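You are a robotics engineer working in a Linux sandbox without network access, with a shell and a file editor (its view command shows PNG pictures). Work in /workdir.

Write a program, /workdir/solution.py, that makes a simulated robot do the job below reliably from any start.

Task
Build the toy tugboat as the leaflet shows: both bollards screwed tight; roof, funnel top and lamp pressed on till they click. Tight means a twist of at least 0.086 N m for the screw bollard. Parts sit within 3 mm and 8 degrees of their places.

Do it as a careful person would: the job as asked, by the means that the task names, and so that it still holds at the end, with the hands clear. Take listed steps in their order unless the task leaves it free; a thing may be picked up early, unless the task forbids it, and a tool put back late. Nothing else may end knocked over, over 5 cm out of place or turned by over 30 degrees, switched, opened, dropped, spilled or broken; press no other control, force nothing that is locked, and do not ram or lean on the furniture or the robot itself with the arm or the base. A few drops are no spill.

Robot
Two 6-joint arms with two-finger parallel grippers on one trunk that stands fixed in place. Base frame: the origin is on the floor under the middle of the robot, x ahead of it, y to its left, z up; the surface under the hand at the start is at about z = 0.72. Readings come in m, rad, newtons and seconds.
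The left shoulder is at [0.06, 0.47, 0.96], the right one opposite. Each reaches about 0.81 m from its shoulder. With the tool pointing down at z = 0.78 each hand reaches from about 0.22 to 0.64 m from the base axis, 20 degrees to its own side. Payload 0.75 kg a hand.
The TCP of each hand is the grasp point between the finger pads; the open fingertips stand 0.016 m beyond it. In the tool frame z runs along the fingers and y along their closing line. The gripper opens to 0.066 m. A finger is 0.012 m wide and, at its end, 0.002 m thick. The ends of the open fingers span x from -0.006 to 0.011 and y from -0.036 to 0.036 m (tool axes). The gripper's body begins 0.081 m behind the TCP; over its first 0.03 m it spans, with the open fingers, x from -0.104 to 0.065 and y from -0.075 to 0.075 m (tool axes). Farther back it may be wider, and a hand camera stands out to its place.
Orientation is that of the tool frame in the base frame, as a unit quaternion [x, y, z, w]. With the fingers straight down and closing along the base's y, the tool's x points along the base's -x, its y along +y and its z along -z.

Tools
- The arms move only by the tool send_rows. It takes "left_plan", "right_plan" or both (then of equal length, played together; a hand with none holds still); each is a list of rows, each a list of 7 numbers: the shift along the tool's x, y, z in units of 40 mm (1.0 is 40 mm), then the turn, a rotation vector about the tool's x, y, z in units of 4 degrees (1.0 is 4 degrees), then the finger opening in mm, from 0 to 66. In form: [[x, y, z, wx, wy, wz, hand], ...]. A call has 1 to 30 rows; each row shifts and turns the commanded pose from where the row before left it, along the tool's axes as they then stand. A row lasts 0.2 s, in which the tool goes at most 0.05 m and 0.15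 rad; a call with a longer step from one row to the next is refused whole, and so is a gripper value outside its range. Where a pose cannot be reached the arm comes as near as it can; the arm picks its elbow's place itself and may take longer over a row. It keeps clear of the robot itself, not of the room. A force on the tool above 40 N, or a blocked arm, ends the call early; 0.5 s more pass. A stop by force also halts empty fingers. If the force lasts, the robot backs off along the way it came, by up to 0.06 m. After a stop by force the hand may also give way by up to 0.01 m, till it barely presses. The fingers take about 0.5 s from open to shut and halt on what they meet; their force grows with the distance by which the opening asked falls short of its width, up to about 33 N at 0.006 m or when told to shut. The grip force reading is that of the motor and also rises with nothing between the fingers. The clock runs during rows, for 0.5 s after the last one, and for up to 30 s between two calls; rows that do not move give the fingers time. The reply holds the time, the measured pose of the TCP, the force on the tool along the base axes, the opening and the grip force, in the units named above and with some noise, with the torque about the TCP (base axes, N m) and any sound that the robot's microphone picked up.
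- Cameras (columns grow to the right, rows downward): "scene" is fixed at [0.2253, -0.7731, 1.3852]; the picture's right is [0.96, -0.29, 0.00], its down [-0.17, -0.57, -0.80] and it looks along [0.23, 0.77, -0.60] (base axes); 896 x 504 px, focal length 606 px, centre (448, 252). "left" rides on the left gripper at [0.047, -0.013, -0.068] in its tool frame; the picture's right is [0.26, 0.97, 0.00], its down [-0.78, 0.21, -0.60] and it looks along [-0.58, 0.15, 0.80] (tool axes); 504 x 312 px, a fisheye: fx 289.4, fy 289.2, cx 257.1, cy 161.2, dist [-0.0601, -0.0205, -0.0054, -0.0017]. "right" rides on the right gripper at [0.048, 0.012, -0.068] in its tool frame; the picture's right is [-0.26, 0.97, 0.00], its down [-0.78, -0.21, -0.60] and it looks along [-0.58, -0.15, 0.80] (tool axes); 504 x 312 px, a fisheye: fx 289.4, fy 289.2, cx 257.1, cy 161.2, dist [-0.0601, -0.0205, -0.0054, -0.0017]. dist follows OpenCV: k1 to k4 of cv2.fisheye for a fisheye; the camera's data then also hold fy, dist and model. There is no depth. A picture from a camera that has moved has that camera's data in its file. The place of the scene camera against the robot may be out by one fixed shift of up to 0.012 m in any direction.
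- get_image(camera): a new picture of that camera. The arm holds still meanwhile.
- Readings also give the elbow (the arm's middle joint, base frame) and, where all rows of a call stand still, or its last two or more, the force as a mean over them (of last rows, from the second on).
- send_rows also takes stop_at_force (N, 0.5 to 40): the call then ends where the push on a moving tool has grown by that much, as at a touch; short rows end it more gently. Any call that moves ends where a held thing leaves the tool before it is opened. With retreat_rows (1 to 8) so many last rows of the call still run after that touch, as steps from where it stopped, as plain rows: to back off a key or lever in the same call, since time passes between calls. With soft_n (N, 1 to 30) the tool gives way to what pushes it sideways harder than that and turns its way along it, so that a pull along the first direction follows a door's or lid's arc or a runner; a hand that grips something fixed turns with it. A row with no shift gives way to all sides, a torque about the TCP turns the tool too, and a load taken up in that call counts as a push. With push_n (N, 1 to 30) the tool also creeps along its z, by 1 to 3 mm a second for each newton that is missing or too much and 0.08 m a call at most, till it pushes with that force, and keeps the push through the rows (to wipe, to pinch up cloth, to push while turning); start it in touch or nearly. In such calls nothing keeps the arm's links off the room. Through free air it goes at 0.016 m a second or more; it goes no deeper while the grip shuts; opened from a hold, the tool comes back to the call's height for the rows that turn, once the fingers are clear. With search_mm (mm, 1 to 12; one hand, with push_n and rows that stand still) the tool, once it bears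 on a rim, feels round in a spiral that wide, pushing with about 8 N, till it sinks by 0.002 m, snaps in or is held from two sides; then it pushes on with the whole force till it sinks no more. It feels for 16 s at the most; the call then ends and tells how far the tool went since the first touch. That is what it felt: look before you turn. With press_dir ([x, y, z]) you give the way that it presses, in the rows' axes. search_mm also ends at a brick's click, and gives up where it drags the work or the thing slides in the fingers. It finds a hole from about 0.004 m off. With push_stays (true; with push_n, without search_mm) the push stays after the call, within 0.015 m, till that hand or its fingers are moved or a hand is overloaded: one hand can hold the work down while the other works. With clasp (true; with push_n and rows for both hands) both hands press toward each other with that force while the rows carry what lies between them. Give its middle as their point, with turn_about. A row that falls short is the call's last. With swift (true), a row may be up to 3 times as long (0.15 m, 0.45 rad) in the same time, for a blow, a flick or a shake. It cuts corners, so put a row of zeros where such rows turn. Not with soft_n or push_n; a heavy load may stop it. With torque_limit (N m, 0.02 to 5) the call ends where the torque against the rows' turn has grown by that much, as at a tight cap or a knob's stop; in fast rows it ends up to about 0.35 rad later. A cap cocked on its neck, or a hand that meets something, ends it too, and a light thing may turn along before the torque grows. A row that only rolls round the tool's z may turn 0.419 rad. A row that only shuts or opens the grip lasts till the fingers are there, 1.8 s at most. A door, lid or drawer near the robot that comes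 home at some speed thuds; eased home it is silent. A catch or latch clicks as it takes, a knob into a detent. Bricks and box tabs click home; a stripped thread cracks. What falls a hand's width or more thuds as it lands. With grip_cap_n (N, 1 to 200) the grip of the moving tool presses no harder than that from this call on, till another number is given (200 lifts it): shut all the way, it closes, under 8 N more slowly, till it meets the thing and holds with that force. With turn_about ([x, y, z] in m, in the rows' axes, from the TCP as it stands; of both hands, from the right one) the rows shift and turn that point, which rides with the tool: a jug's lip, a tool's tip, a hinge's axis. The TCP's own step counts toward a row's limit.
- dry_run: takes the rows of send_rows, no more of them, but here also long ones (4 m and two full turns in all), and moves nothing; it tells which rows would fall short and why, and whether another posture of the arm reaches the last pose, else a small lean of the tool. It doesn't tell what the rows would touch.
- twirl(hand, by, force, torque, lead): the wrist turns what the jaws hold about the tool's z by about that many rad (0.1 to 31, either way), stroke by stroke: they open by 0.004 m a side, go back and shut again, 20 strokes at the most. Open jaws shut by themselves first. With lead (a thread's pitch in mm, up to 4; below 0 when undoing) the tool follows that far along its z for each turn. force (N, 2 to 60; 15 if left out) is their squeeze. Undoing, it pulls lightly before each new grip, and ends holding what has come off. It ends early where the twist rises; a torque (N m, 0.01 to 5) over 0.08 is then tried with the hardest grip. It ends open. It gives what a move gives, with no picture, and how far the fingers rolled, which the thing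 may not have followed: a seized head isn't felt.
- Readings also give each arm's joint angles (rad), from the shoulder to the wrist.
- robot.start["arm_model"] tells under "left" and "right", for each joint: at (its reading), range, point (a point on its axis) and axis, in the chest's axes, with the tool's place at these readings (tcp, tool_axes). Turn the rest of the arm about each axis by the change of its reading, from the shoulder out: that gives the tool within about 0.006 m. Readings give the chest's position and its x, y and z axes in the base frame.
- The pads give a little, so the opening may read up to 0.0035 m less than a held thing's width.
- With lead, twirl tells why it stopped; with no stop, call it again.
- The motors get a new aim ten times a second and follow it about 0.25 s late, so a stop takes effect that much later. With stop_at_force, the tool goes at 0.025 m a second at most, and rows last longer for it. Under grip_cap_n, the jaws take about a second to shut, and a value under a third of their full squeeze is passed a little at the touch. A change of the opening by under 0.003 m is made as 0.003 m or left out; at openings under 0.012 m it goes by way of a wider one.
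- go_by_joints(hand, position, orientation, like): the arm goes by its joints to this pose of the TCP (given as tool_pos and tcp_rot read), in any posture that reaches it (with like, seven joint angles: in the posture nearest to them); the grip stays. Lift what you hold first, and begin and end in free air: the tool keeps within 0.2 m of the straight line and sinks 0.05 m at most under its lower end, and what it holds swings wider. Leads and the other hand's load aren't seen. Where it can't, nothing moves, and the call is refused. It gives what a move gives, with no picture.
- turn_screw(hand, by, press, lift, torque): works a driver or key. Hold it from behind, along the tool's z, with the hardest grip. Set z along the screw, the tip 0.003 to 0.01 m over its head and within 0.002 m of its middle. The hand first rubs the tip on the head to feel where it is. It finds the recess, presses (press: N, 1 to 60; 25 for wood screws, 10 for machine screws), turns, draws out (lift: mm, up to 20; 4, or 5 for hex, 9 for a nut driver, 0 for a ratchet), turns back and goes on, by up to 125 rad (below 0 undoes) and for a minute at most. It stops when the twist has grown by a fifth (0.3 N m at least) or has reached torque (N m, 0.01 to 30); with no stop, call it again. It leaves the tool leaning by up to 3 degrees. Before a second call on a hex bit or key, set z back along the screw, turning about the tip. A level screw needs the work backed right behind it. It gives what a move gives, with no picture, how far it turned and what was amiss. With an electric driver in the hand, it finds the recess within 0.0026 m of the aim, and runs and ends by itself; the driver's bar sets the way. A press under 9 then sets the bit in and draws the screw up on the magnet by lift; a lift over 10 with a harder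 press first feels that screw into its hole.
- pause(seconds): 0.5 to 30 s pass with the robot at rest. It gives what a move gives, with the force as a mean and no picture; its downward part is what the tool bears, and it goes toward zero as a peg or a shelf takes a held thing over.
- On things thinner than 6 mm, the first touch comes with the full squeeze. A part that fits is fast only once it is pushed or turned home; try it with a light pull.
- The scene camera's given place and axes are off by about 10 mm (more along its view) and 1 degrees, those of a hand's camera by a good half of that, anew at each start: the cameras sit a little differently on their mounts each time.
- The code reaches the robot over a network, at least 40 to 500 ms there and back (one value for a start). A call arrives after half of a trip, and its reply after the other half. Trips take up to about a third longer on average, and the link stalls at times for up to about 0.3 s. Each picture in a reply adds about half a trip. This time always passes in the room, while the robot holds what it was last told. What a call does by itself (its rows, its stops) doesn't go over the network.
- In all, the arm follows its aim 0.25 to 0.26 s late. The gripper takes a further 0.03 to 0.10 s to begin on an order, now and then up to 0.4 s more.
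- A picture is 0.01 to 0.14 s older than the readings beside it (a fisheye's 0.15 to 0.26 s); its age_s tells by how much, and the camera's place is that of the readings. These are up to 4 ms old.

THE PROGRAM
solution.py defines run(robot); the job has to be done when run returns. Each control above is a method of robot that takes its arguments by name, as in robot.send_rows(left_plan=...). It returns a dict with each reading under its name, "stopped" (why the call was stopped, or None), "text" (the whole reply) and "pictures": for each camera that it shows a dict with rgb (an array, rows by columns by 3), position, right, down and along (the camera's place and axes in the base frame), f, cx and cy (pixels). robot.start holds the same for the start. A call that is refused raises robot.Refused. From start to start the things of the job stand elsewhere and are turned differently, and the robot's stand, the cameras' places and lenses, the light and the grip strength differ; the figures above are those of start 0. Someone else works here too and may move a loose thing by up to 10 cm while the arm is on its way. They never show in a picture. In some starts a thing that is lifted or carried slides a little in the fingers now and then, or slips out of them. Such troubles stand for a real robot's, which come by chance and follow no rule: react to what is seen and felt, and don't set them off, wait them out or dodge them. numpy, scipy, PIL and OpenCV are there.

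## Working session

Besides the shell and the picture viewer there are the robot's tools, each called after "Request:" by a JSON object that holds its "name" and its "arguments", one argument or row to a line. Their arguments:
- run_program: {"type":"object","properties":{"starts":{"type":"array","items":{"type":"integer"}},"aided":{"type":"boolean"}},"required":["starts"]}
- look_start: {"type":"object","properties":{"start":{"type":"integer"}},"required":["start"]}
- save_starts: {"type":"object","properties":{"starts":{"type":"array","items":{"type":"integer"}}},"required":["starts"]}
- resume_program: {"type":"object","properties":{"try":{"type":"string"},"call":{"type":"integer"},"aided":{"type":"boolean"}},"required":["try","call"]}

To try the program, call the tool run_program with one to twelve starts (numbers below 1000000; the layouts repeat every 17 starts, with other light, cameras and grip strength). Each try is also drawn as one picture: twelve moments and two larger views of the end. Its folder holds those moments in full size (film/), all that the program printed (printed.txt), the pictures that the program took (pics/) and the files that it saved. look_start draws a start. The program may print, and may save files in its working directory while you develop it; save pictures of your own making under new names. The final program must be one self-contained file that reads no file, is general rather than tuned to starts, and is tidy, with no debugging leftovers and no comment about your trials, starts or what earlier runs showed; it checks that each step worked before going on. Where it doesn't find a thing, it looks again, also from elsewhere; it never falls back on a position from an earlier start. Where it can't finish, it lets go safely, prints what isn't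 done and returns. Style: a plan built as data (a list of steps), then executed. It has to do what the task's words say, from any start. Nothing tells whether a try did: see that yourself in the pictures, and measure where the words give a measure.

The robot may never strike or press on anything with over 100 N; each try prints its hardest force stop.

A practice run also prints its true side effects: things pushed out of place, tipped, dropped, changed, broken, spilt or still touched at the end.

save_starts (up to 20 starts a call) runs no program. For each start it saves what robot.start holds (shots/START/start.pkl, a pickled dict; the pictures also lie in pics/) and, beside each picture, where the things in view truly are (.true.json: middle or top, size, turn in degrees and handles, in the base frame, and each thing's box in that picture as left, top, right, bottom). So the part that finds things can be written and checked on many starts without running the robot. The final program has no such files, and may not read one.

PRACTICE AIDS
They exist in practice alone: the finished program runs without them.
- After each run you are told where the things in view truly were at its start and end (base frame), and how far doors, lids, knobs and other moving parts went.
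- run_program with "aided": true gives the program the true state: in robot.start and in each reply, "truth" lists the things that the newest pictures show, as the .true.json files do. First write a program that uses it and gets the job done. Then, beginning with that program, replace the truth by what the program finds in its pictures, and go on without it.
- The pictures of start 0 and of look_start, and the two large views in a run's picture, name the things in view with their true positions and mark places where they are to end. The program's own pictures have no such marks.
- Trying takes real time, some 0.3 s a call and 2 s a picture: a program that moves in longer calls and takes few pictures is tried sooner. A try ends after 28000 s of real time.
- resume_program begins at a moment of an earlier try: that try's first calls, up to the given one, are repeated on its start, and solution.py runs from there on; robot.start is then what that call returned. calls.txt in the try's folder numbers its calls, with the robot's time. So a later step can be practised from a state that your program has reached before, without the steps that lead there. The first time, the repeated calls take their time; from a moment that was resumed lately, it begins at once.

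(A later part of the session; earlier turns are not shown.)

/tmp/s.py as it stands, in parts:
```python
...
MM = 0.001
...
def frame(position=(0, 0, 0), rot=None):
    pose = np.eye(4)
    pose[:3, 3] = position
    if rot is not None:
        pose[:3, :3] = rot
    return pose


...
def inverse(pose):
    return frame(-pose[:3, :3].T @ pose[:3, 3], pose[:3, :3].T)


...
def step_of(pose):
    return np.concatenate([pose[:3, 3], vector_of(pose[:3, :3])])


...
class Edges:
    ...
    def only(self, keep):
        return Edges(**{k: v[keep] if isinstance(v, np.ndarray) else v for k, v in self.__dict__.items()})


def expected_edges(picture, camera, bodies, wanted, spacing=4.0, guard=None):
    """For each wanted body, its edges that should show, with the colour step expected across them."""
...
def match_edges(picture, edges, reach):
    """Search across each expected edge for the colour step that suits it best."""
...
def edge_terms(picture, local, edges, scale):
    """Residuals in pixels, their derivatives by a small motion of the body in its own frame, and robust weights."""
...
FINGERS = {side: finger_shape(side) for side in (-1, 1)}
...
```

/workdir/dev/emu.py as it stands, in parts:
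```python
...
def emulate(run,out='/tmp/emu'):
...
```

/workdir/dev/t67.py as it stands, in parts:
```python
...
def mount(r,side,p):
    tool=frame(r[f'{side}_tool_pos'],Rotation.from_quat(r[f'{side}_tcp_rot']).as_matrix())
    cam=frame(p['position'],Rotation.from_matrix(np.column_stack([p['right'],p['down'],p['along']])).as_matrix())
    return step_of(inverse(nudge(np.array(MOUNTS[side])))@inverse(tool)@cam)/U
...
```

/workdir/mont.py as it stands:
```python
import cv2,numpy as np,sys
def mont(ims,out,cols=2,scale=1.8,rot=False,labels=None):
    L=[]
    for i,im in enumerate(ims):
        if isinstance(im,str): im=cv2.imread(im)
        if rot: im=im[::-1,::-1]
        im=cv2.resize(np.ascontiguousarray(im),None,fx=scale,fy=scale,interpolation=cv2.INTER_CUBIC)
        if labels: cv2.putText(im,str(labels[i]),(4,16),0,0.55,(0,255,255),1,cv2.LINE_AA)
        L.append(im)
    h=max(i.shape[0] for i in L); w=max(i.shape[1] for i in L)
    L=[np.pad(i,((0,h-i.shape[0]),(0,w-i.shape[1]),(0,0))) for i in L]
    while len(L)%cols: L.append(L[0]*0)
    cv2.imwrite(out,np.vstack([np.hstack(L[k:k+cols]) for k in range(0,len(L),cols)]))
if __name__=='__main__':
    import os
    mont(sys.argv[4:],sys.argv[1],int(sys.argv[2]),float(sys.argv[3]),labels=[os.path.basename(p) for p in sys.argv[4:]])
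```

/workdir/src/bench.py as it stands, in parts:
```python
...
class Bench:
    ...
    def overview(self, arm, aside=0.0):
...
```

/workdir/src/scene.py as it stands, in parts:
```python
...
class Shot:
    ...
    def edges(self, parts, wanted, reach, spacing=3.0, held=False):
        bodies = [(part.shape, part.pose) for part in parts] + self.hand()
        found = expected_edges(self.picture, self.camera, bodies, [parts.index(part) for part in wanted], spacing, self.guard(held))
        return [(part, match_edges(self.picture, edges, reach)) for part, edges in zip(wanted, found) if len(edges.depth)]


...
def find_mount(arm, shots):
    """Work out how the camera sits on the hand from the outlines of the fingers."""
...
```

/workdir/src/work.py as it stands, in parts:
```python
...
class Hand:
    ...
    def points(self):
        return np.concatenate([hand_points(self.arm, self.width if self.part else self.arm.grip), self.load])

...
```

View /workdir/v/a.png

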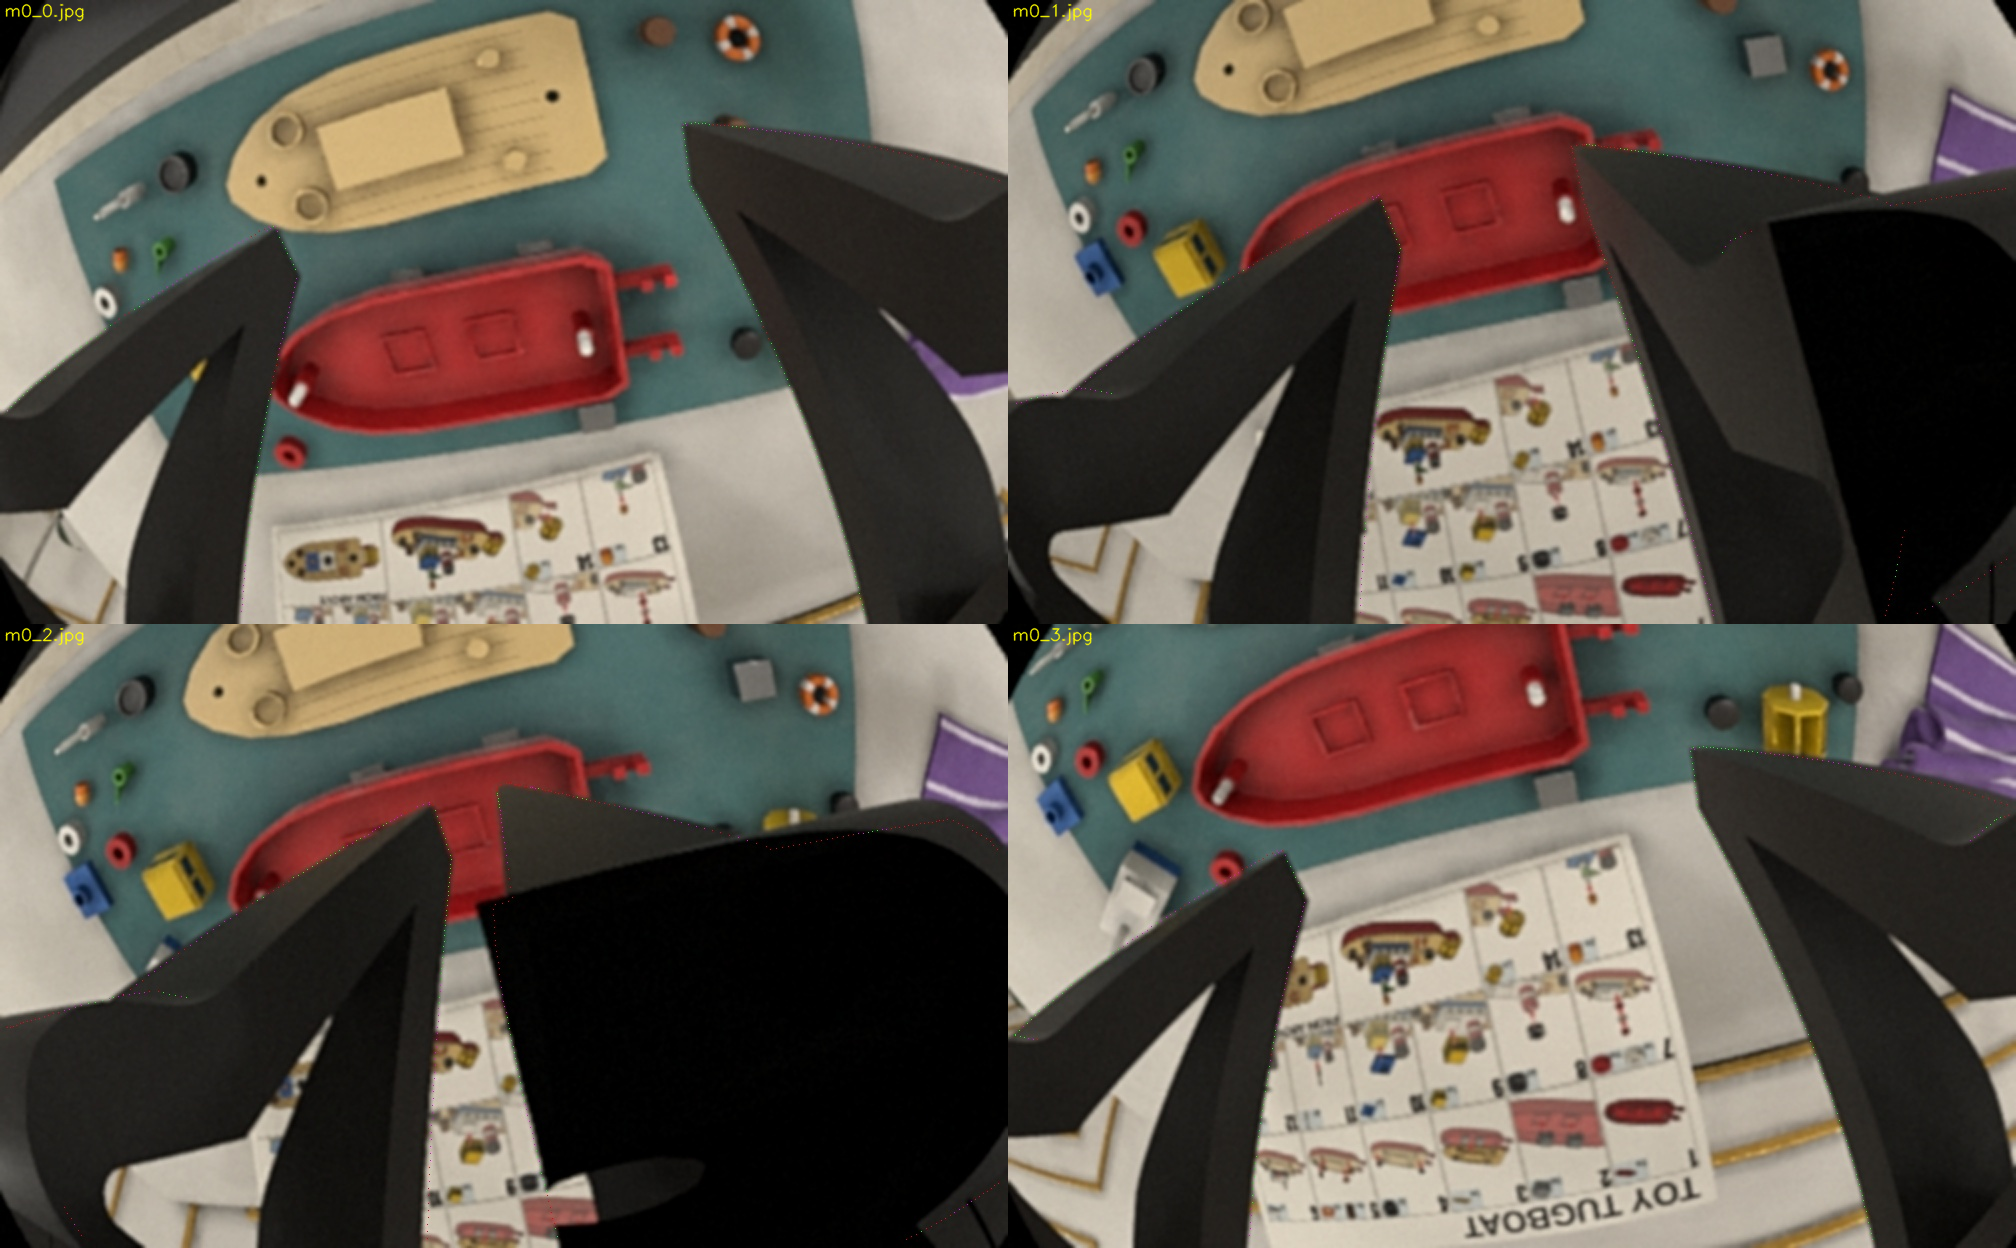

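```bash
cd /workdir; head -c 2500 runs/048_start124/calls.txt; ls runs/048_start124; cat runs/048_start124/pics/013_right.json; sed -n 1,140p src/arm.py
```

```text
1 0.9 s go_by_joints
2 4.8 s send_rows
3 5.6 s go_by_joints
4 8.2 s send_rows
5 8.4 s get_image
6 9.4 s go_by_joints
7 11.2 s send_rows
8 12.2 s send_rows
9 12.4 s get_image
10 13.5 s send_rows
11 13.6 s get_image
12 14.6 s go_by_joints
13 16.5 s send_rows
14 17.5 s send_rows
15 17.6 s get_image
16 18.9 s go_by_joints
17 21.2 s send_rows
18 21.3 s get_image
19 22.3 s go_by_joints
20 24.1 s send_rows
21 25.2 s send_rows
22 25.3 s get_image
23 26.4 s send_rows
24 26.5 s get_image
25 27.5 s go_by_joints
26 29.3 s send_rows
27 30.6 s send_rows
28 30.7 s get_image
29 31.2 s get_image
30 32.4 s send_rows
31 32.5 s get_image
32 33.6 s send_rows
33 33.8 s get_image
34 35.1 s send_rows
35 35.2 s get_image
36 39.5 s go_by_joints
37 41.7 s send_rows
38 41.8 s get_image
39 42.8 s go_by_joints
40 44.6 s send_rows
41 45.7 s send_rows
42 45.8 s get_image
43 47.3 s send_rows
44 47.5 s get_image
45 48.4 s go_by_joints
46 50.3 s send_rows
47 51.6 s send_rows
48 51.7 s get_image
49 53.0 s go_by_joints
50 55.3 s send_rows
51 55.4 s get_image
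52 56.4 s go_by_joints
53 58.2 s send_rows
54 59.3 s send_rows
55 59.4 s get_image
56 60.5 s send_rows
57 60.7 s get_image
58 61.6 s go_by_joints
59 63.5 s send_rows
60 64.7 s send_rows
61 64.8 s get_image
62 65.4 s get_image
63 66.6 s send_rows
64 66.7 s get_image
65 67.8 s send_rows
66 68.0 s get_image
67 69.3 s send_rows
68 69.4 s get_image
69 74.0 s go_by_joints
70 76.3 s send_rows
71 76.5 s get_image
72 77.5 s go_by_joints
73 79.3 s send_rows
74 80.3 s send_rows
75 80.5 s get_image
76 81.6 s send_rows
77 81.7 s get_image
78 82.7 s go_by_joints
79 84.6 s send_rows
80 85.8 s send_rows
81 85.9 s get_image
82 87.3 s go_by_joints
83 89.3 s send_rows
84 89.5 s get_image
85 90.5 s go_by_joints
86 92.3 s send_rows
87 93.3 s send_rows
88 93.5 s get_image
89 94.6 s send_rows
90 94.7 s get_image
91 95.7 s go_by_joints
92 97.5 s send_rows
93 98.8 s send_rows
94 98.9 s get_image
95 99.5 s get_image
96 100.7 s send_rows
97 100.8 s get_image
98 101.9 s send_rows
99 102.0 s get_image
100 103.4 s send_rows
101 103.5 s get_image
102 104.9 s go_by_joints
103 107.1 s send_rows
104 107.2 s get_image
105 108.2 s go_by_joints
106 110.1 s send_rows
107 111.1 s send_rows
108 111.2 s get_image
109 112.5 s send_rows
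110 112.7 s get_image
111 113.7 s go_by_joints
112 115.5 s send_rows
113 116.8 s send_rows
114 116.9 s get_image
115 118.2 s go_by_joints
116 120.3 s send_rows
117 120.4 s get_image
118 121.4 s go_by_joints
119 123.2 s send_rows
120 124.3 s send_rocalls.txt
film
film.png
pics
printed.txt
solution.py
{"position": [0.278, -0.017, 1.1038], "right": [0.2522, 0.967, 0.0343], "down": [0.7176, -0.2107, 0.6638], "along": [0.6492, -0.1428, -0.7472], "f": 289.4, "cx": 257.1, "cy": 161.2, "fy": 289.2, "dist": [-0.0601, -0.0205, -0.0054, -0.0017], "model": "fisheye", "age_s": 0.252}from vis import *
# ---------------------------------------------------------------- the arms

SHOULDERS = {"left": (0.06, 0.47, 0.96), "right": (0.06, -0.47, 0.96)}
MOUNTS = {"left": (0.0475, -0.0126, -0.0674, -0.5443, -0.4190, 1.2634),
          "right": (0.0475, 0.0126, -0.0672, -0.4489, -0.5820, 1.7590)}
UPPER_ARM, FOREARM, HAND = np.array([0.06, 0.0, 0.3]), 0.3, 0.1998
TOOL_AXES = np.array([[0.0, 0, 1], [0, 1, 0], [-1, 0, 0]])
JOINT_LOW = np.array([-2.9, -1.5, 0.36, -2.4, 0.26, -2.95])
JOINT_HIGH = np.array([2.9, 1.235, 2.75, 2.4, 2.1, 2.95])
AIM_HIGH = np.array([3.0, 1.212, 3.0, 3.0, 2.18, 3.03])
COMPLIANCE = 1 / np.array([260.0, 380, 330, 110, 55, 15])
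GOING_ON, TURNING_BACK = np.array([0.3, 0.06, 0.1]), np.array([6.0, 9, 9])
JIGGLE = np.outer([1, -0.8, 0.55, -0.35, 0], [0, 0, 0, 0.016, 0.016, 0.024])
SWELLING = np.array([0.45, 0.6, 0.7, 0.8, 0.9, 1, 1, 1, 1, 0.85, 0.65, 0.45, 0.25, 0])
WIDE_OPEN = 66 * MM
ROW_UNITS = np.repeat([40 * MM, np.radians(4)], 3)


def linkage(joints):
    """Axes and pivots of the six joints and the tool's pose, all seen from the shoulder."""
    waist = rot_z(joints[0])
    upper = waist @ rot_y(joints[1])
    fore = upper @ rot_y(joints[2] - np.pi / 2)
    cuff = fore @ rot_x(joints[3]) @ rot_y(joints[4])
    elbow = upper @ UPPER_ARM
    wrist = elbow + fore[:, 0] * FOREARM
    axes = np.array([UP, waist[:, 1], waist[:, 1], fore[:, 0], cuff[:, 1], cuff[:, 0]])
    pivots = np.array([np.zeros(3), np.zeros(3), elbow, wrist, wrist, wrist])
    return axes, pivots, frame(wrist + cuff[:, 0] * HAND, cuff @ rot_x(joints[5]) @ TOOL_AXES)


def jacobian(joints, point=(0, 0, 0)):
    """Shift of a point of the tool and turn of the tool for each joint, in the shoulder's axes."""
    axes, pivots, tool = linkage(joints)
    return np.hstack([cross(axes, carry(tool, point) - pivots), axes]).T


def joints_for(tool):
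    """Joint angles for one or many tool poses seen from the shoulder; nan where the arm is too short."""
    x, y, z = tool[..., :3, 0], tool[..., :3, 1], tool[..., :3, 2]
    wrist = tool[..., :3, 3] - z * HAND
    waist, out, up = np.arctan2(wrist[..., 1], wrist[..., 0]), np.hypot(wrist[..., 0], wrist[..., 1]), wrist[..., 2]
    upper, span = np.linalg.norm(UPPER_ARM), np.hypot(out, up)
    cosine = (upper ** 2 + span ** 2 - FOREARM ** 2) / (2 * upper * span)
    rise = np.arctan2(out, up) - np.arccos(np.where(np.abs(cosine) <= 1, cosine, np.nan))
    shoulder = rise - np.arctan2(UPPER_ARM[0], UPPER_ARM[2])
    dip = np.arctan2(out - upper * np.sin(rise), up - upper * np.cos(rise))
    ahead = np.stack([np.cos(waist) * np.sin(dip), np.sin(waist) * np.sin(dip), np.cos(dip)], -1)
    aside = np.stack([-np.sin(waist), np.cos(waist), 0 * waist], -1)
    roll = np.arctan2((aside * z).sum(-1), -(cross(ahead, aside) * z).sum(-1))
    bend = np.arccos(np.clip((ahead * z).sum(-1), -1, 1))
    twist = np.arctan2((ahead * y).sum(-1), -(ahead * x).sum(-1))
    return np.stack([waist, shoulder, dip - shoulder, roll, bend, twist], -1)


def tool_turn(yaw, tilt):
    """The tool pointing down and tilted toward the heading `yaw`, with its camera behind."""
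    return rot_z(yaw) @ rot_y(-tilt) @ np.diag([-1.0, 1, -1])


def eased(count):
    """Fractions of a move that starts and ends gently."""
    speed = np.minimum(np.minimum(np.arange(count) + 0.6, 0.5 * np.arange(count)[::-1] + 0.2), 1.6)
    return np.cumsum(speed) / speed.sum()


def note(*a): pass  #DEV


class Setback(Exception):
    """Something did not work, and the step has to be taken up anew."""


class Arm:
    """One arm with its calibration. It makes up for the lag that friction gives each joint."""

    def __init__(self, link, side):
        self.link, self.side, self.mirror = link, side, 1 if side == "right" else -1
        self.shoulder = frame(SHOULDERS[side])
        self.nominal_mount = nudge(np.array(MOUNTS[side]))
        self.base, self.zero, self.mount, self.trim = self.shoulder.copy(), np.zeros(6), self.nominal_mount.copy(), np.eye(4)
        self.grip, self.board_colour = WIDE_OPEN, np.array(PAINTS["teal"], float)
        self.way, self.learnt, self.shakes, self.shunned, self.offsets = np.zeros(6), np.zeros((2, 6)), 0, [], []
        self.read(link.reply)
        self.aim = self.joints.copy()
        self.rest = self.joints_at(frame((0.33, -0.47 * self.mirror, 1.0), tool_turn(0, 0)))

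    def read(self, reply):
        side, mirror = self.side, self.mirror
        self.angles = np.array(reply[f"{side}_joint angles"])[[0, 1, 3, 4, 5, 6]] * (mirror, 1, 1, mirror, 1, mirror)
        self.joints = self.fused(frame(reply[f"{side}_tool_pos"], Rotation.from_quat(reply[f"{side}_tcp_rot"]).as_matrix()))
        self.opening = reply[f"{side}_opening"]
        self.force = np.array(reply[f"{side}_force"])
        self.twist = np.array(reply[f"{side}_ft_torque"]) @ -linkage(self.joints)[2][:3, 2]

    def fused(self, reading):
        """The joint angles that agree best with both the coarse joint readings and a reading of the tool's pose."""
        tool, read = linkage(self.angles)[2], inverse(self.shoulder) @ reading
        miss = np.concatenate([read[:3, 3] - tool[:3, 3], vector_of(read[:3, :3] @ tool[:3, :3].T)])
        weight = np.repeat([1 / 0.05, 1 / 1.2], 3)
        slope = jacobian(self.angles) * weight[:, None]
        return self.angles + np.linalg.solve(slope.T @ slope + np.eye(6) / 1.5 ** 2, slope.T @ (miss * weight))

    def photograph(self):
        """Take a picture, and read the joints anew from the camera's given place.

        That place goes with the nominal mount, except in so far as the pictures so far plainly tell otherwise."""
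        picture = Picture(self.link.robot.get_image(camera=self.side)["pictures"][self.side])
        self.offsets.append(step_of(inverse(self.shoulder @ linkage(self.joints)[2] @ self.nominal_mount) @ picture.given))
        offset = np.median(self.offsets, 0)
        offset *= np.abs(offset) > np.repeat([MM, 0.004], 3) * (0.7 + 1.3 / np.sqrt(len(self.offsets)))
        self.joints = self.fused(picture.given @ inverse(self.nominal_mount @ nudge(offset)))
        return picture

    def pose_at(self, joints):
        return self.trim @ self.base @ linkage(joints + self.zero)[2]

    @property
    def pose(self):
        return self.pose_at(self.joints)

    def joints_at(self, pose):
        return joints_for(inverse(self.trim @ self.base) @ pose) - self.zero

    def reaches(self, pose):
        joints = self.joints_at(pose)
        return ((joints > JOINT_LOW) & (joints < JOINT_HIGH)).all(-1)

    def bearing(self, point):
        return np.arctan2(*(point - self.base[:3, 3])[1::-1])

    def lag(self, joints, way):
        """How far each joint comes to rest from its aim after moving the given way."""
        pivots = linkage(joints)[1]
        outward = np.array([np.cos(joints[0]), np.sin(joints[0]), 0])
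        load = max((7.4 * pivots[2] + 12.3 * pivots[3]) @ outward + 0.3, 2.0)
        rising = np.array([-4.8, 0.8 * load, 0.5, -3.0, -3.0, -6.0]) * 1e-3 + self.learnt[0]
        falling = np.array([4.8, 4.2 * load, 23.0, 3.5, 4.5, 6.0]) * 1e-3 + self.learnt[1]
        return (rising + falling) / 2 + way * (rising - falling) / 2
```

```bash
cd /workdir; sed -n 140,309p src/arm.py; sed -n 200,370p src/scene.py
```

```text
        return (rising + falling) / 2 + way * (rising - falling) / 2

    def send(self, aims, **options):
        """Play a series of aims for the joints, one a row."""
        def step_between(first, second):
            return step_of(inverse(linkage(first)[2]) @ linkage(second)[2])

        stops = [self.aim]
        for aim in np.minimum(aims, AIM_HIGH):
            step = step_between(stops[-1], aim)
            count = int(max(np.linalg.norm(step[:3]) / 0.046, np.linalg.norm(step[3:]) / 0.14)) + 1
            stops.extend(np.linspace(stops[-1], aim, count + 1)[1:])
        for start in range(0, len(stops) - 1, 30):
            some = stops[start:start + 31]
            rows = [[*(step_between(a, b) / ROW_UNITS).tolist(), self.grip / MM] for a, b in zip(some, some[1:])]
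            reply = self.link.call("send_rows", **{f"{self.side}_plan": rows}, **options)
            self.aim = some[-1]
            trouble = reply["stopped"] or next((key for key in reply if "out of reach" in key), None)
            if trouble:
                self.aim, self.way = self.joints.copy(), np.zeros(6)
                raise Setback(f"the {self.side} arm was stopped: {trouble}")

    def follow(self, path, free=True, settle=0, **options):
        """Take the joints through a path, one point a row, and wait some rows. Only moves in free air teach the lag."""
        start, held, aim, aims = self.joints, self.joints.copy(), self.aim.copy(), []
        for k, joints in enumerate(path):
            ahead = path[min(k + 1, len(path) - 1)] - held
            turning = (ahead * self.way <= 0) & (np.abs(ahead) > np.array([1, 2, 3, 1, 1, 2]) * 1e-3)
            self.way = np.where(turning, np.sign(ahead), self.way)
            moving = turning | ((joints - held) * self.way > 1e-5)
            held = np.where(moving, joints, held)
            aim = np.where(moving, joints - self.lag(joints, self.way), aim)
            aims.append(aim)
        self.send(aims + [aim] * settle, **options)
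        if free:
            miss = np.clip(self.joints - self.aim - self.lag(self.joints, self.way), -0.01, 0.01)
            moved = np.abs(held - start) > 1e-3
            for row, way in enumerate((1, -1)):
                self.learnt[row] = np.clip(self.learnt[row] + 0.4 * miss * (moved & (self.way == way)), -0.015, 0.015)

    def rows_along(self, way, pace=1.0):
        """Rows of a move through a series of joint angles."""
        poses = [linkage(joints)[2] for joints in way]
        steps = np.array([step_of(inverse(a) @ b) for a, b in zip(poses, poses[1:])])
        gone = np.append(0, np.cumsum(np.max([np.linalg.norm(steps[:, :3], axis=1) / 0.038, np.linalg.norm(steps[:, 3:], axis=1) / 0.13,
                                              np.abs(np.diff(way, axis=0)).max(1) / 0.2], 0) + 1e-9))
        marks = eased(int(gone[-1] / pace + 2.8)) * gone[-1]
        return np.column_stack([np.interp(marks, gone, angles) for angles in way.T])

    def path_to(self, start, goal, pace=1.0):
        """Rows of a move that is straight in the joints."""
        return self.rows_along(np.linspace(start, goal, 5), pace)

    def lines(self, *goals, pace=1.0):
        """Rows of straight moves of the tool from where it is through some poses."""
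        poses = []
        for first, goal in zip((self.pose, *goals), goals):
            turn, shift = vector_of(first[:3, :3].T @ goal[:3, :3]), goal[:3, 3] - first[:3, 3]
            length = max(np.linalg.norm(shift) / 0.02, np.linalg.norm(turn) / 0.1)
            if length > 0.03 or not poses:
                poses += [frame(first[:3, 3] + shift * part, first[:3, :3] @ rot_of(turn * part)) for part in eased(int(length / pace + 2.6))]
        path = self.joints_at(np.array(poses))
        if not ((path > JOINT_LOW - 0.1) & (path < JOINT_HIGH + 0.06)).all():
            raise Setback(f"the {self.side} arm cannot follow its line")
        return path

    def offset(self, goal, marks):
        """How far some points of the tool are from where they are in `goal`: sideways at most, and upward on average."""
        miss = carry(self.pose, marks) - carry(goal, marks)
        return np.hypot(miss[:, 0], miss[:, 1]).max(), miss[:, 2].mean()

    def steer(self, goal, marks, drop=0.0, circle=0.0):
        """A small, exact move that brings the marks over their places in `goal` and lowers them by `drop`.

        The big joints rather go on the way they last went, as far as their stops allow. The wrist does the rest, with a jiggle
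        that beats its friction or, to feel for a hole, in circles of some radius."""
        axes, pose, joints = (self.trim @ self.base)[:3, :3], self.pose, self.joints + self.zero
        slopes = [np.kron(np.eye(2), axes) @ jacobian(joints, mark) for mark in marks]
        across, upward = 1 / np.sqrt(len(marks)), 0.4 if drop else 0.15
        slope = np.vstack([across * each[:2] for each in slopes] + [upward * np.mean(slopes, 0)[2], 0.012 * slopes[0][3:]])
        miss = np.concatenate([0.7 * across * (carry(goal, marks) - carry(pose, marks))[:, :2].ravel(), [-upward * drop],
                               0.012 * vector_of(goal[:3, :3] @ pose[:3, :3].T)])
        choices = []
        for big in np.ndindex(2, 2, 2):
            some = slope * (*big, 1, 1, 1)
            step = np.linalg.solve(some.T @ some + 1e-5 * np.eye(6), some.T @ miss)
            toll = np.where((step * self.way)[:3] > 0, GOING_ON, TURNING_BACK) @ big
            toll += 20 * (np.mean(slopes, 0)[2] @ step > -drop / 2 and drop > 0)
            toll += 1000 * (step[1] > max(AIM_HIGH[1] + 0.01 - self.joints[1], 0))
            choices.append((np.linalg.norm(slope @ step - miss) ** 2 + toll * MM ** 2, step))
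        step = min(choices, key=lambda choice: choice[0])[1]
        way = np.where(step == 0, self.way, np.sign(step)) * (1, 1, 1, 0, 0, 0)
        start = self.aim + self.lag(self.joints, self.way) - self.lag(self.joints, way)
        self.way, self.shakes = way, self.shakes + 1
        wobble = JIGGLE * (-1) ** self.shakes
        if circle:
            turn = np.arange(len(SWELLING)) * 0.42 * np.pi + self.shakes
            roll = np.sin(turn) / max(np.sin(joints[4]), 0.45)
            wobble = np.column_stack([np.zeros((len(turn), 3)), roll, np.cos(turn), 1.5 * np.cos(0.7 * turn) - roll * np.cos(joints[4])])
            wobble *= SWELLING[:, None] * circle / HAND
        self.send(start + step * np.minimum(np.arange(1, len(wobble) + 1) / 2, 1)[:, None] + wobble)

    def sink(self, point, drop):
        """Lower a point of the tool by the shoulder alone, so that nothing sways; at the shoulder's height it goes straight down."""
        shoulder = np.arange(6) == 1
        way = np.where(shoulder, 1, self.way)
        aim = self.aim + self.lag(self.joints, self.way) - self.lag(self.joints, way) - shoulder * drop / jacobian(self.joints, point)[2, 1]
        self.way = way
        self.send([(self.aim + aim) / 2, aim, aim])

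    def push(self, pose, point, force):
        """Push a point of the tool straight down with some force, keeping it over its place in `pose`."""
        joints = self.joints_at(shifted(pose, UP * self.offset(pose, point[None])[1]))
        torque = jacobian(joints + self.zero, point)[2] * -force
        self.way = np.sign(torque) * (np.abs(torque) > 0.03 * force)
        aim = joints + COMPLIANCE * torque - self.lag(joints, self.way)
        self.send([(self.aim + aim) / 2, aim, aim, aim])

    def turn(self, poses, **options):
        """Go through some poses; tells whether a limit on the twist stopped the hand on the way."""
        try:
            self.follow(self.joints_at(poses), free=False, **options)
        except Setback as stop:
            note('      stop', str(stop))  #DEV
            if "torque" not in str(stop):
                raise
            return True
        return False

    def ease_off(self):
        """Stop pushing and stay in place, readier to sink than to rise."""
        self.way = -np.sign(jacobian(self.joints)[2]) * (0, 1, 1, 0, 0, 0)
        self.send([self.joints - self.lag(self.joints, self.way)] * 2)

    def set_grip(self, opening, rows=1, **options):
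        opening = float(np.clip(opening, 0, WIDE_OPEN))
        if opening != self.grip or options:
            self.grip = opening
            self.send([self.aim] * rows, **options)

    def get_in_step(self):
        """Tell the arm its aim outright, so that the rows that follow start from a known pose."""
        aim = self.joints - self.lag(self.joints, np.zeros(6))
        pose = self.shoulder @ linkage(aim)[2]
        try:
            reply = self.link.call("go_by_joints", hand=self.side, position=pose[:3, 3].tolist(),
                                   orientation=Rotation.from_matrix(pose[:3, :3]).as_quat().tolist(),
                                   like=self.link.reply[f"{self.side}_joint angles"])
        except Setback as trouble:
            note('!! sync refused', str(trouble))  #DEV
            return
        self.aim, self.way = self.joints.copy() if reply["stopped"] else aim, np.zeros(6)


class Link:
    """The line to the robot; every reply updates both arms, and the clicks that are heard are counted."""

    def __init__(self, robot):
        self.robot, self.reply, self.clicks = robot, robot.start, 0
        self.arms = [Arm(self, side) for side in ("right", "left")]

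    def call(self, name, **arguments):
        try:
            self.reply = getattr(self.robot, name)(**arguments)
        except self.robot.Refused as refusal:
            raise Setback(f"the robot refused a move: {refusal}")
        self.clicks += any(sound in str(self.reply.get("heard")) for sound in ("snap", "click"))
        for arm in self.arms:
            arm.read(self.reply)
        return self.reply
        turns = best + (np.array(list(np.ndindex(count, count, count))) - count // 2) * step
        pixels = shot.picture.project(rays @ Rotation.from_rotvec(turns).as_matrix())
        cell = np.clip(pixels.astype(int), 0, shot.picture.size - 1)
        odds = shot.picture.odds[cell[..., 1] // 2, cell[..., 0] // 2, hue[row, column]]
        seen = shot.picture.holds(pixels) & ~shot.guard()[cell[..., 1], cell[..., 0]]
        best = turns[((odds * seen).sum(1) / (seen.sum(1) + 30) - 300 * (turns ** 2).sum(1)).argmax()]
    shot.slack = shot.slack @ frame(rot=rot_of(best))


class Layers:
    """What the pictures show at a few heights over a patch of the table, leaving out the parts that are known."""

    LEVELS = np.array([4, 11, 19, 32]) * MM
    patterns = {}

    def __init__(self, shots, parts, low, high, cell, floor=TABLE_TOP):
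        self.low, self.cell = np.array(low), cell
        cells = tuple(((np.array(high) - low) / cell).astype(int))
        self.floor = height_map(parts, self.low, cells, cell, floor)
        flat = self.low + np.stack(np.meshgrid(*map(np.arange, cells), indexing="ij"), -1) * cell
        points = np.concatenate([np.dstack([flat, self.floor + level]).reshape(-1, 3) for level in self.LEVELS]).astype(np.float32)
        total, weight = np.zeros((len(points), len(HUES)), np.float32), np.zeros((len(points), 1), np.float32)
        for shot in shots:
            seen = carry(inverse(shot.camera).astype(np.float32), points)
            reach = np.linalg.norm(seen, axis=1)
            index = np.flatnonzero((seen[:, 2] > 0.55 * reach) & (reach < 0.55))
            pixels = shot.picture.project(seen[index])
            inside = shot.picture.holds(pixels)
            index, pixels = index[inside], pixels[inside]
            column, row = (pixels + 0.5).astype(int).T
            depth, hue = shot.sketch([(part.shape, part.pose) for part in parts])
            known = cv2.dilate((hue[..., None] == np.arange(len(HUES))).astype(np.uint8), np.ones((3, 3)))
            known[..., HUE_OF["teal"]] = 0
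            known[..., HUE_OF["steel"]] = known[..., HUE_OF["white"]] = known[..., HUE_OF["steel"]] | known[..., HUE_OF["white"]]
            share = ((depth[row // 3, column // 3] > reach[index]) & ~shot.guard()[row, column]) * (0.2 / reach[index]) ** 3
            total[index] += shot.picture.hues(pixels) * (1 - known[row // 3, column // 3]) * (share[:, None] / 255).astype(np.float32)
            weight[index, 0] += share
        self.odds = ((total @ ALIKE + 0.02 * 0.3) / (weight + 0.02)).reshape(len(self.LEVELS), *cells, -1)

    def pattern(self, kind, rest):
        """How a part shows in the layers when it is seen from all round: a zero-mean mask for each level and hue."""
        key = kind, rest, self.cell
        if key not in self.patterns:
            corners = carry(kind.rests[rest], kind.shape.vertices)
            middle = (corners.min(0) + corners.max(0)) / 2 * (1, 1, 0)
            pose, half = shifted(kind.rests[rest], -middle), int((np.hypot(*(corners - middle).T[:2]).max() + 0.01) / self.cell)
            flat = (np.array(list(np.ndindex(2 * half + 1, 2 * half + 1))) - half) * self.cell
            masks = {}
            for k, height in enumerate(self.LEVELS[self.LEVELS < max(corners[:, 2].max() + MM, 0.005)]):
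                points, shares = np.column_stack([flat, np.full(len(flat), height)]), np.zeros((len(flat), len(HUES)))
                for eye in [0.25 * UP] + [rot_z(turn * np.pi / 4) @ (0.13, 0, 0.22) for turn in range(8)]:
                    hue = render(frame(eye), [(kind.shape, pose)], unit(points - eye))[3]
                    shares += (hue[:, None] == np.arange(len(HUES))) / 9
                for hue in np.flatnonzero(shares.max(0) > 0.3):
                    mask = shares[:, hue].reshape(2 * half + 1, -1).astype(np.float32)
                    near = cv2.dilate((shares.sum(1) > 0.4).reshape(mask.shape).astype(np.uint8),
                                      cv2.getStructuringElement(cv2.MORPH_ELLIPSE, (2 * int(0.008 / self.cell) + 1,) * 2)) > 0
                    masks[k, hue] = (mask - mask[near].mean()) * near
            scale = sum((mask ** 2).sum() for mask in masks.values())
            self.patterns[key] = pose, {which: mask / scale for which, mask in masks.items()}, half
        return self.patterns[key]

    def guesses(self, kind, rest, count):
        """The likeliest poses of a part that lies in a given way, with their scores."""
        pose, masks, half = self.pattern(kind, rest)
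        on_end = abs(kind.rests[rest][2, 2]) > 0.9
        period = 360 // kind.repeats if on_end else 360
        yaws = np.arange(0, period, 15 if half * self.cell < 0.05 else 7.5 if half * self.cell < 0.1 else 5)
        best, which = np.full(self.floor.shape, -1, np.float32), np.zeros(self.floor.shape)
        for yaw in yaws:
            spin = cv2.getRotationMatrix2D((half, half), yaw, 1)
            score = sum(cv2.filter2D(self.odds[level, ..., hue], -1, cv2.warpAffine(mask, spin, mask.shape))
                        for (level, hue), mask in masks.items())
            which[score > best], best = yaw, np.maximum(best, score)
        best *= np.where(self.floor > TABLE_TOP + MM, 1, 0.7)
        found = []
        for _ in range(count):
            cell = np.unravel_index(best.argmax(), best.shape)
            around = tuple(slice(max(k - half // 2, 0), k + half // 2 + 1) for k in cell)
            place = (*(self.low + np.array(cell) * self.cell), np.percentile(self.floor[around], 60))
            found.append((float(best[cell]), frame(place, rot_z(np.radians(which[cell]))) @ pose))
            best[around] = -1
        return found


def nearest(shots, point, count):
    return sorted((shot for shot in shots if shot.shows(point)), key=lambda shot: np.linalg.norm(shot.camera[:3, 3] - point))[:count]


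def around(parts, part):
    """The parts that may hide or back a part, and the part itself."""
    return [other for other in parts if other is not part and
            np.linalg.norm(other.middle - part.middle) < other.shape.radius + part.shape.radius + 0.08] + [part]


def agreement(shots, parts, part):
    """How well the pictures show the part's colours where it should show."""
    odds, bodies = [], [(other.shape, other.pose) for other in parts]
    for shot in shots:
        corners = shot.picture.project(carry(inverse(shot.camera) @ part.pose, part.shape.vertices))
        low, high = np.maximum(corners.min(0), 0), np.minimum(corners.max(0), shot.picture.size - 1)
        pixels = low + np.array(list(np.ndindex(22, 22))) / 21 * np.maximum(high - low, 0)
        pixels = pixels[shot.picture.holds(pixels)]
        _, owner, _, hue = render(shot.camera, bodies + shot.hand(), shot.picture.rays(pixels))
        mine = (owner == parts.index(part)) & (hue >= 0)
        shown = shot.picture.hues(pixels[mine]) @ ALIKE / 255
        odds.extend(shown[np.arange(mine.sum()), hue[mine]])
    return np.sum(odds) / (len(odds) + 10)


def swivelled(shots, part, pose):
    """A part's pose and, if the part can swivel, that pose turned till its outer end falls on its colour in the pictures."""
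    if not part.kind.swivels:
        return [pose]
    points = part.shape.skin(2 * MM)
    points = points[points[:, 0] > part.shape.high[0] / 2]

    def shown(shot, turned):
        pixels = shot.picture.project(carry(inverse(shot.camera) @ turned, points))
        return (shot.picture.hues(pixels)[:, part.shape.paints[0]].mean() / 255 - 0.25) * np.ptp(pixels, axis=0).sum()

    poses = [pose @ frame(rot=rot_z(angle)) for angle in np.radians(range(0, 360, 2))]
    return [pose, max(poses, key=lambda turned: sum(shown(shot, turned) for shot in shots))]


def merit(shots, parts, part, spread, reaches=(8, 5, 3, 2)):
    """Fit a part to the pictures; gives how well it then suits them, and how many of its edge points should show."""
    company = around(parts, part)
    share, count = fit(shots, company, [part], spread, reaches)
    return share + 0.5 * agreement(shots, company, part), count


def propped(shots, known, layers, kind):
    """The poses, whatever they lean on, in which a part best covers its colours in the pictures; they are bred in a few flocks."""
    draw, shape, views = np.random.default_rng(0), kind.shape, []
    corners = shape.vertices[shape.quads]
    areas = np.linalg.norm(cross(corners[:, 2] - corners[:, 0], corners[:, 3] - corners[:, 1]), axis=1) * (shape.paints >= 0)
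    faces = np.searchsorted(np.cumsum(areas), np.linspace(0, areas.sum(), 302)[1:-1])
    blend = np.einsum("pi,pj->pij", *(np.column_stack([share, 1 - share]) for share in draw.random((2, len(faces)))))
    points = np.einsum("pk,pkd->pd", blend.reshape(-1, 4), corners[faces][:, [0, 1, 3, 2]]) - shape.middle
    for shot in shots:
        depth, hue = shot.sketch([(part.shape, part.pose) for part in known])
        odds = shot.picture.hues(np.argwhere(depth > 0)[:, ::-1] * 3 + 1).reshape(*depth.shape, -1) @ ALIKE / 255
        due = np.where(np.isfinite(depth), hue, HUE_OF["white"])[..., None] == np.arange(len(HUES))
        gain = odds - (odds * cv2.dilate(due.astype(np.uint8), np.ones((3, 3)))).max(2, keepdims=True) - 0.1
        views.append((shot.picture, inverse(shot.camera), np.where(shot.guard()[1::3, 1::3], 0, depth + 4 * MM), gain))

    def scores(placed, normals, paints):
        cell = np.clip(((placed[..., :2] - layers.low) / layers.cell).astype(int), 0, np.array(layers.floor.shape) - 1)
        total = -1.0 * (placed[..., 2] < layers.floor[cell[..., 0], cell[..., 1]] - 4 * MM)
        for picture, view, depth, gain in views:
            seen = carry(view, placed)
            pixels, reach = picture.project(seen), np.linalg.norm(seen, axis=-1)
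            column, row = np.moveaxis(np.clip(pixels, 0, picture.size - 1).astype(int) // 3, -1, 0)
            facing = 1 if normals is None else np.maximum(-(normals @ view[:3, :3].T * seen).sum(-1) / reach, 0)
            total = total + gain[row, column, paints] * facing * (picture.holds(pixels) & (reach < depth[row, column]))
        return total

    top = np.clip(layers.floor.max(), BOARD_TOP + 0.11, BOARD_TOP + 0.15)
    spots = draw.uniform((*layers.low, TABLE_TOP), (*(layers.low + np.array(layers.floor.shape) * layers.cell), top), (60000, 3))
    spots = spots[np.argsort(-scores(spots[:, None], None, np.unique(shape.paints[faces])).max(1))[:int(8000 * shape.radius)]]
    for _ in range(6):
        places, turns = draw.choice(spots, 500), Rotation.from_quat(draw.normal(size=(500, 4))).as_matrix()
        for stride in np.geomspace(0.5, 0.04, 18):
            across = turns.transpose(0, 2, 1)
            totals = scores(points @ across + places[:, None], shape.normals[faces] @ across, shape.paints[faces]).sum(1)
            totals -= 500 * (len(kind.rests) == 1) * (turns[:, 2, 2] < 0.3)
            best, strides = np.argsort(-totals)[:12].repeat(10), stride * (np.arange(120) % 10 / 9)[:, None]
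            places = places[best] + draw.normal(size=(120, 3)) * strides * min(shape.radius, 0.06) * 0.6
            turns = Rotation.from_rotvec(draw.normal(size=(120, 3)) * strides * 1.5).as_matrix() @ turns[best]
        yield totals.max(), frame(places[0], turns[0]) @ frame(-shape.middle)
```

```bash
cd /workdir; cat > dev/t98.py <<'E'
from emu import *
def outl(arm,shot):
    fingers = [(shape, frame((0, side * shot.opening / 2, 0))) for side, shape in FINGERS.items()]
    found = expected_edges(shot.picture, arm.mount, fingers, (0, 1), 3.0)
    return [(inverse(arm.mount) @ pose, edges.only(edges.border)) for (_, pose), edges in zip(fingers, found)]
for run in sys.argv[1:]:
    job=emulate(run); B=job.bench; arm=B.arms[0]
    shots=B.overview(arm,0)
    print(run,'mount',round(find_mount(arm,shots),2), step_of(inverse(arm.nominal_mount)@arm.mount)/U, 'in tool', (arm.mount[:3,3]-arm.nominal_mount[:3,3])/MM)
    for s in shots:
        o=[]
        for local,e in outl(arm,s):
            miss,slope,w=edge_terms(s.picture,local,match_edges(s.picture,e,3),1.0)
            near=e.points[:,2]>-0.025
            sy=slope[:,1]; d=-(w*sy*miss).sum()/(w*sy*sy).sum()/MM
            o.append(f'n={len(miss)} fit={np.mean((abs(miss)<0.8)&(w>0)):.2f} tip n={near.sum()} fit={np.mean(((abs(miss)<0.8)&(w>0))[near]):.2f} dy={d:+.2f}')
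        print('  ',round(s.opening/MM),' | '.join(o))
E
cd dev; python3 t98.py 048_start124 048_start120 048_start121 048_start122 048_start123 048_start125 048_start126 048_start127 048_start128 048_start129
```

```text
048_start124 mount 0.43 [ 4.44  4.79  8.41 -0.66  0.66 -0.35] in tool [-9.7   2.03  3.88]
   66 n=129 fit=0.53 tip n=104 fit=0.50 dy=+0.05 | n=152 fit=0.64 tip n=117 fit=0.58 dy=+0.04
   30 n=149 fit=0.37 tip n=113 fit=0.43 dy=-0.03 | n=169 fit=0.24 tip n=115 fit=0.36 dy=-0.15
   10 n=166 fit=0.38 tip n=116 fit=0.50 dy=-0.08 | n=187 fit=0.21 tip n=68 fit=0.19 dy=+0.01
   66 n=129 fit=0.50 tip n=104 fit=0.41 dy=+0.07 | n=152 fit=0.72 tip n=117 fit=0.68 dy=-0.02
048_start120 mount 0.77 [-0.64  5.51  0.56 -0.32 -0.54  0.31] in tool [-4.43 -1.84 -2.84]
   66 n=135 fit=0.87 tip n=97 fit=0.93 dy=+0.04 | n=144 fit=0.85 tip n=103 fit=0.81 dy=-0.04
   30 n=183 fit=0.83 tip n=103 fit=0.94 dy=+0.00 | n=162 fit=0.56 tip n=103 fit=0.50 dy=+0.01
   10 n=195 fit=0.79 tip n=104 fit=0.83 dy=-0.02 | n=176 fit=0.61 tip n=101 fit=0.57 dy=+0.04
   66 n=135 fit=0.91 tip n=97 fit=1.00 dy=+0.03 | n=144 fit=0.86 tip n=103 fit=0.83 dy=-0.04
048_start121 mount 0.82 [ 1.63 -0.36  6.68  0.26  0.44  0.25] in tool [-3.99  0.63  5.57]
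   66 n=127 fit=0.98 tip n=104 fit=1.00 dy=+0.04 | n=141 fit=0.53 tip n=115 fit=0.47 dy=+0.01
   30 n=151 fit=0.90 tip n=110 fit=0.95 dy=-0.07 | n=154 fit=0.78 tip n=114 fit=0.75 dy=-0.05
   10 n=171 fit=0.81 tip n=115 fit=0.87 dy=-0.10 | n=169 fit=0.70 tip n=77 fit=0.71 dy=+0.01
   66 n=127 fit=0.98 tip n=104 fit=1.00 dy=+0.03 | n=141 fit=0.93 tip n=115 fit=0.91 dy=+0.04
048_start122 mount 0.89 [ -7.24   5.35 -14.56  -0.18  -0.01   0.25] in tool [  6.1   -5.88 -14.87]
   66 n=151 fit=0.99 tip n=83 fit=1.00 dy=-0.00 | n=132 fit=0.87 tip n=85 fit=0.87 dy=-0.00
   30 n=160 fit=0.92 tip n=86 fit=0.88 dy=-0.01 | n=141 fit=0.80 tip n=84 fit=0.75 dy=-0.01
   10 n=161 fit=0.84 tip n=84 fit=0.83 dy=+0.01 | n=182 fit=0.78 tip n=82 fit=0.78 dy=+0.01
   66 n=151 fit=0.95 tip n=83 fit=0.96 dy=-0.00 | n=132 fit=0.93 tip n=85 fit=0.99 dy=+0.00
048_start123 mount 0.87 [-3.09  0.41  6.   -0.24 -0.2   0.37] in tool [-2.99 -3.99  4.57]
   66 n=135 fit=0.96 tip n=104 fit=0.97 dy=-0.06 | n=137 fit=0.91 tip n=110 fit=0.88 dy=+0.03
   30 n=163 fit=0.93 tip n=110 fit=0.95 dy=-0.02 | n=147 fit=0.73 tip n=112 fit=0.69 dy=+0.03
   10 n=183 fit=0.83 tip n=112 fit=0.85 dy=-0.02 | n=163 fit=0.77 tip n=113 fit=0.73 dy=+0.04
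   66 n=135 fit=0.92 tip n=104 fit=0.91 dy=+0.05 | n=137 fit=0.91 tip n=110 fit=0.89 dy=-0.08
048_start125 mount 0.88 [-1.91  0.43 -0.92 -0.11 -0.03  0.59] in tool [ 0.68 -1.8  -1.  ]
   66 n=134 fit=0.98 tip n=96 fit=1.00 dy=+0.01 | n=137 fit=0.80 tip n=101 fit=0.79 dy=-0.04
   30 n=175 fit=0.95 tip n=102 fit=0.99 dy=-0.02 | n=153 fit=0.77 tip n=102 fit=0.71 dy=+0.01
   10 n=177 fit=0.97 tip n=102 fit=1.00 dy=-0.00 | n=193 fit=0.64 tip n=105 fit=0.68 dy=+0.05
   66 n=134 fit=0.97 tip n=96 fit=0.99 dy=-0.00 | n=137 fit=1.00 tip n=101 fit=1.00 dy=-0.03
048_start126 mount 0.83 [ 2.71  0.88  2.42 -0.36  0.28  0.02] in tool [-2.77  2.07  1.41]
   66 n=131 fit=0.89 tip n=98 fit=0.89 dy=+0.04 | n=141 fit=0.99 tip n=107 fit=0.98 dy=+0.01
   30 n=153 fit=0.84 tip n=106 fit=0.91 dy=-0.05 | n=158 fit=0.70 tip n=106 fit=0.73 dy=-0.06
   10 n=176 fit=0.71 tip n=108 fit=0.86 dy=-0.06 | n=208 fit=0.66 tip n=68 fit=0.88 dy=+0.01
   66 n=131 fit=0.94 tip n=98 fit=0.96 dy=+0.11 | n=141 fit=0.97 tip n=107 fit=1.00 dy=-0.04
048_start127 mount 0.78 [ 1.7   1.29  2.19 -0.33 -0.07 -0.16] in tool [-2.7   1.04  0.99]
   66 n=135 fit=0.92 tip n=99 fit=0.95 dy=+0.02 | n=140 fit=0.89 tip n=107 fit=0.87 dy=-0.02
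   30 n=157 fit=0.85 tip n=104 fit=0.90 dy=+0.02 | n=161 fit=0.58 tip n=108 fit=0.49 dy=+0.03
   10 n=190 fit=0.79 tip n=108 fit=0.77 dy=-0.01 | n=193 fit=0.41 tip n=67 fit=0.61 dy=+0.03
   66 n=135 fit=0.96 tip n=99 fit=0.97 dy=+0.01 | n=140 fit=1.00 tip n=107 fit=1.00 dy=-0.03
048_start128 mount 0.8 [ 5.3  -1.16  1.32  0.22  0.52  0.5 ] in tool [-1.22  5.16  1.74]
   66 n=124 fit=0.98 tip n=96 fit=0.98 dy=-0.05 | n=141 fit=0.87 tip n=107 fit=0.84 dy=+0.04
   30 n=149 fit=0.92 tip n=104 fit=0.93 dy=-0.02 | n=164 fit=0.73 tip n=108 fit=0.67 dy=+0.06
   10 n=164 fit=0.88 tip n=107 fit=0.87 dy=-0.02 | n=197 fit=0.36 tip n=67 fit=0.54 dy=+0.05
   66 n=124 fit=0.97 tip n=96 fit=0.97 dy=+0.11 | n=141 fit=0.94 tip n=107 fit=0.95 dy=-0.15
048_start129 mount 0.87 [ -2.46   0.03 -13.24  -0.18  -0.63   0.14] in tool [  8.25  -0.37 -10.64]
   66 n=152 fit=0.89 tip n=85 fit=0.94 dy=-0.03 | n=137 fit=0.88 tip n=89 fit=0.91 dy=+0.01
   30 n=163 fit=0.87 tip n=90 fit=0.81 dy=-0.02 | n=176 fit=0.78 tip n=87 fit=0.71 dy=-0.00
   10 n=165 fit=0.87 tip n=88 fit=0.85 dy=-0.01 | n=170 fit=0.76 tip n=69 fit=0.77 dy=+0.02
   66 n=152 fit=0.96 tip n=85 fit=0.99 dy=-0.02 | n=137 fit=0.97 tip n=89 fit=1.00 dy=-0.01
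```

```bash
cd /workdir; cat > dev/t99.py <<'E'
from emu import *
def outl(arm,shot):
    fingers = [(shape, frame((0, side * shot.opening / 2, 0))) for side, shape in FINGERS.items()]
    found = expected_edges(shot.picture, arm.mount, fingers, (0, 1), 3.0)
    return [(inverse(arm.mount) @ pose, edges.only(edges.border)) for (_, pose), edges in zip(fingers, found)]
run=sys.argv[1]
job=emulate(run); B=job.bench; arm=B.arms[0]
shots=B.overview(arm,0)
print(run,'mount',round(find_mount(arm,shots),2))
for k,s in enumerate(shots):
    im=cv2.resize(np.clip(s.picture.soft,0,255).astype(np.uint8)[...,::-1],None,fx=2,fy=2,interpolation=cv2.INTER_CUBIC)
    im=(255*(im/255.)**0.6).astype(np.uint8).copy(); allm=[]
    for local,e in outl(arm,s):
        e=match_edges(s.picture,e,3)
        out=np.sign(e.step[:,0])
        for p,n,o,w,g in zip(e.pixels,e.normals,e.offset,e.weight,out):
            a=(p*2+0.5); b=a+n*o*20
            cv2.line(im,tuple(a.astype(int)),tuple(b.astype(int)),(0,255,0) if o*g>0 else (0,0,255),1) if w>0 else cv2.circle(im,tuple(a.astype(int)),1,(255,0,0),-1)
        allm+=list((e.offset*out)[e.weight>0])
    print(np.percentile(allm,(10,30,50,70,90)))
    cv2.imwrite(f'/workdir/v/r{k}.png',im)
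E
cd dev; python3 t99.py 048_start121;  python3 t99.py 048_start124; cd ..; python3 mont.py v/a.png 2 1 v/r0.png v/r1.png v/r2.png v/r3.png; cat runs/048_start124/pics/000_right.json;  cat runs/048_start121/pics/000_right.json
```

```text
048_start121 mount 0.82
[-0.42 -0.25 -0.02  0.14  0.87]
[-0.49 -0.18  0.02  0.28  0.69]
[-0.92 -0.34 -0.13  0.03  0.42]
[-0.45 -0.29  0.01  0.34  0.64]
048_start124 mount 0.43
[-0.98 -0.21 -0.03  0.48  1.76]
[-1.5  -0.14  0.51  0.95  1.51]
[-1.59 -0.59 -0.04  0.88  2.07]
[-0.99 -0.02  0.14  0.54  1.54]
{"position": [0.3295, -0.2286, 1.1018], "right": [0.2521, 0.9676, -0.0158], "down": [0.7863, -0.1952, 0.5862], "along": [0.5641, -0.1602, -0.8101], "f": 289.4, "cx": 257.1, "cy": 161.2, "fy": 289.2, "dist": [-0.0601, -0.0205, -0.0054, -0.0017], "model": "fisheye", "age_s": 0.236}{"position": [0.3017, -0.0341, 1.0841], "right": [0.2479, 0.9686, -0.0212], "down": [0.7855, -0.1881, 0.5896], "along": [0.5671, -0.1628, -0.8074], "f": 289.4, "cx": 257.1, "cy": 161.2, "fy": 289.2, "dist": [-0.0601, -0.0205, -0.0054, -0.0017], "model": "fisheye", "age_s": 0.198}
```

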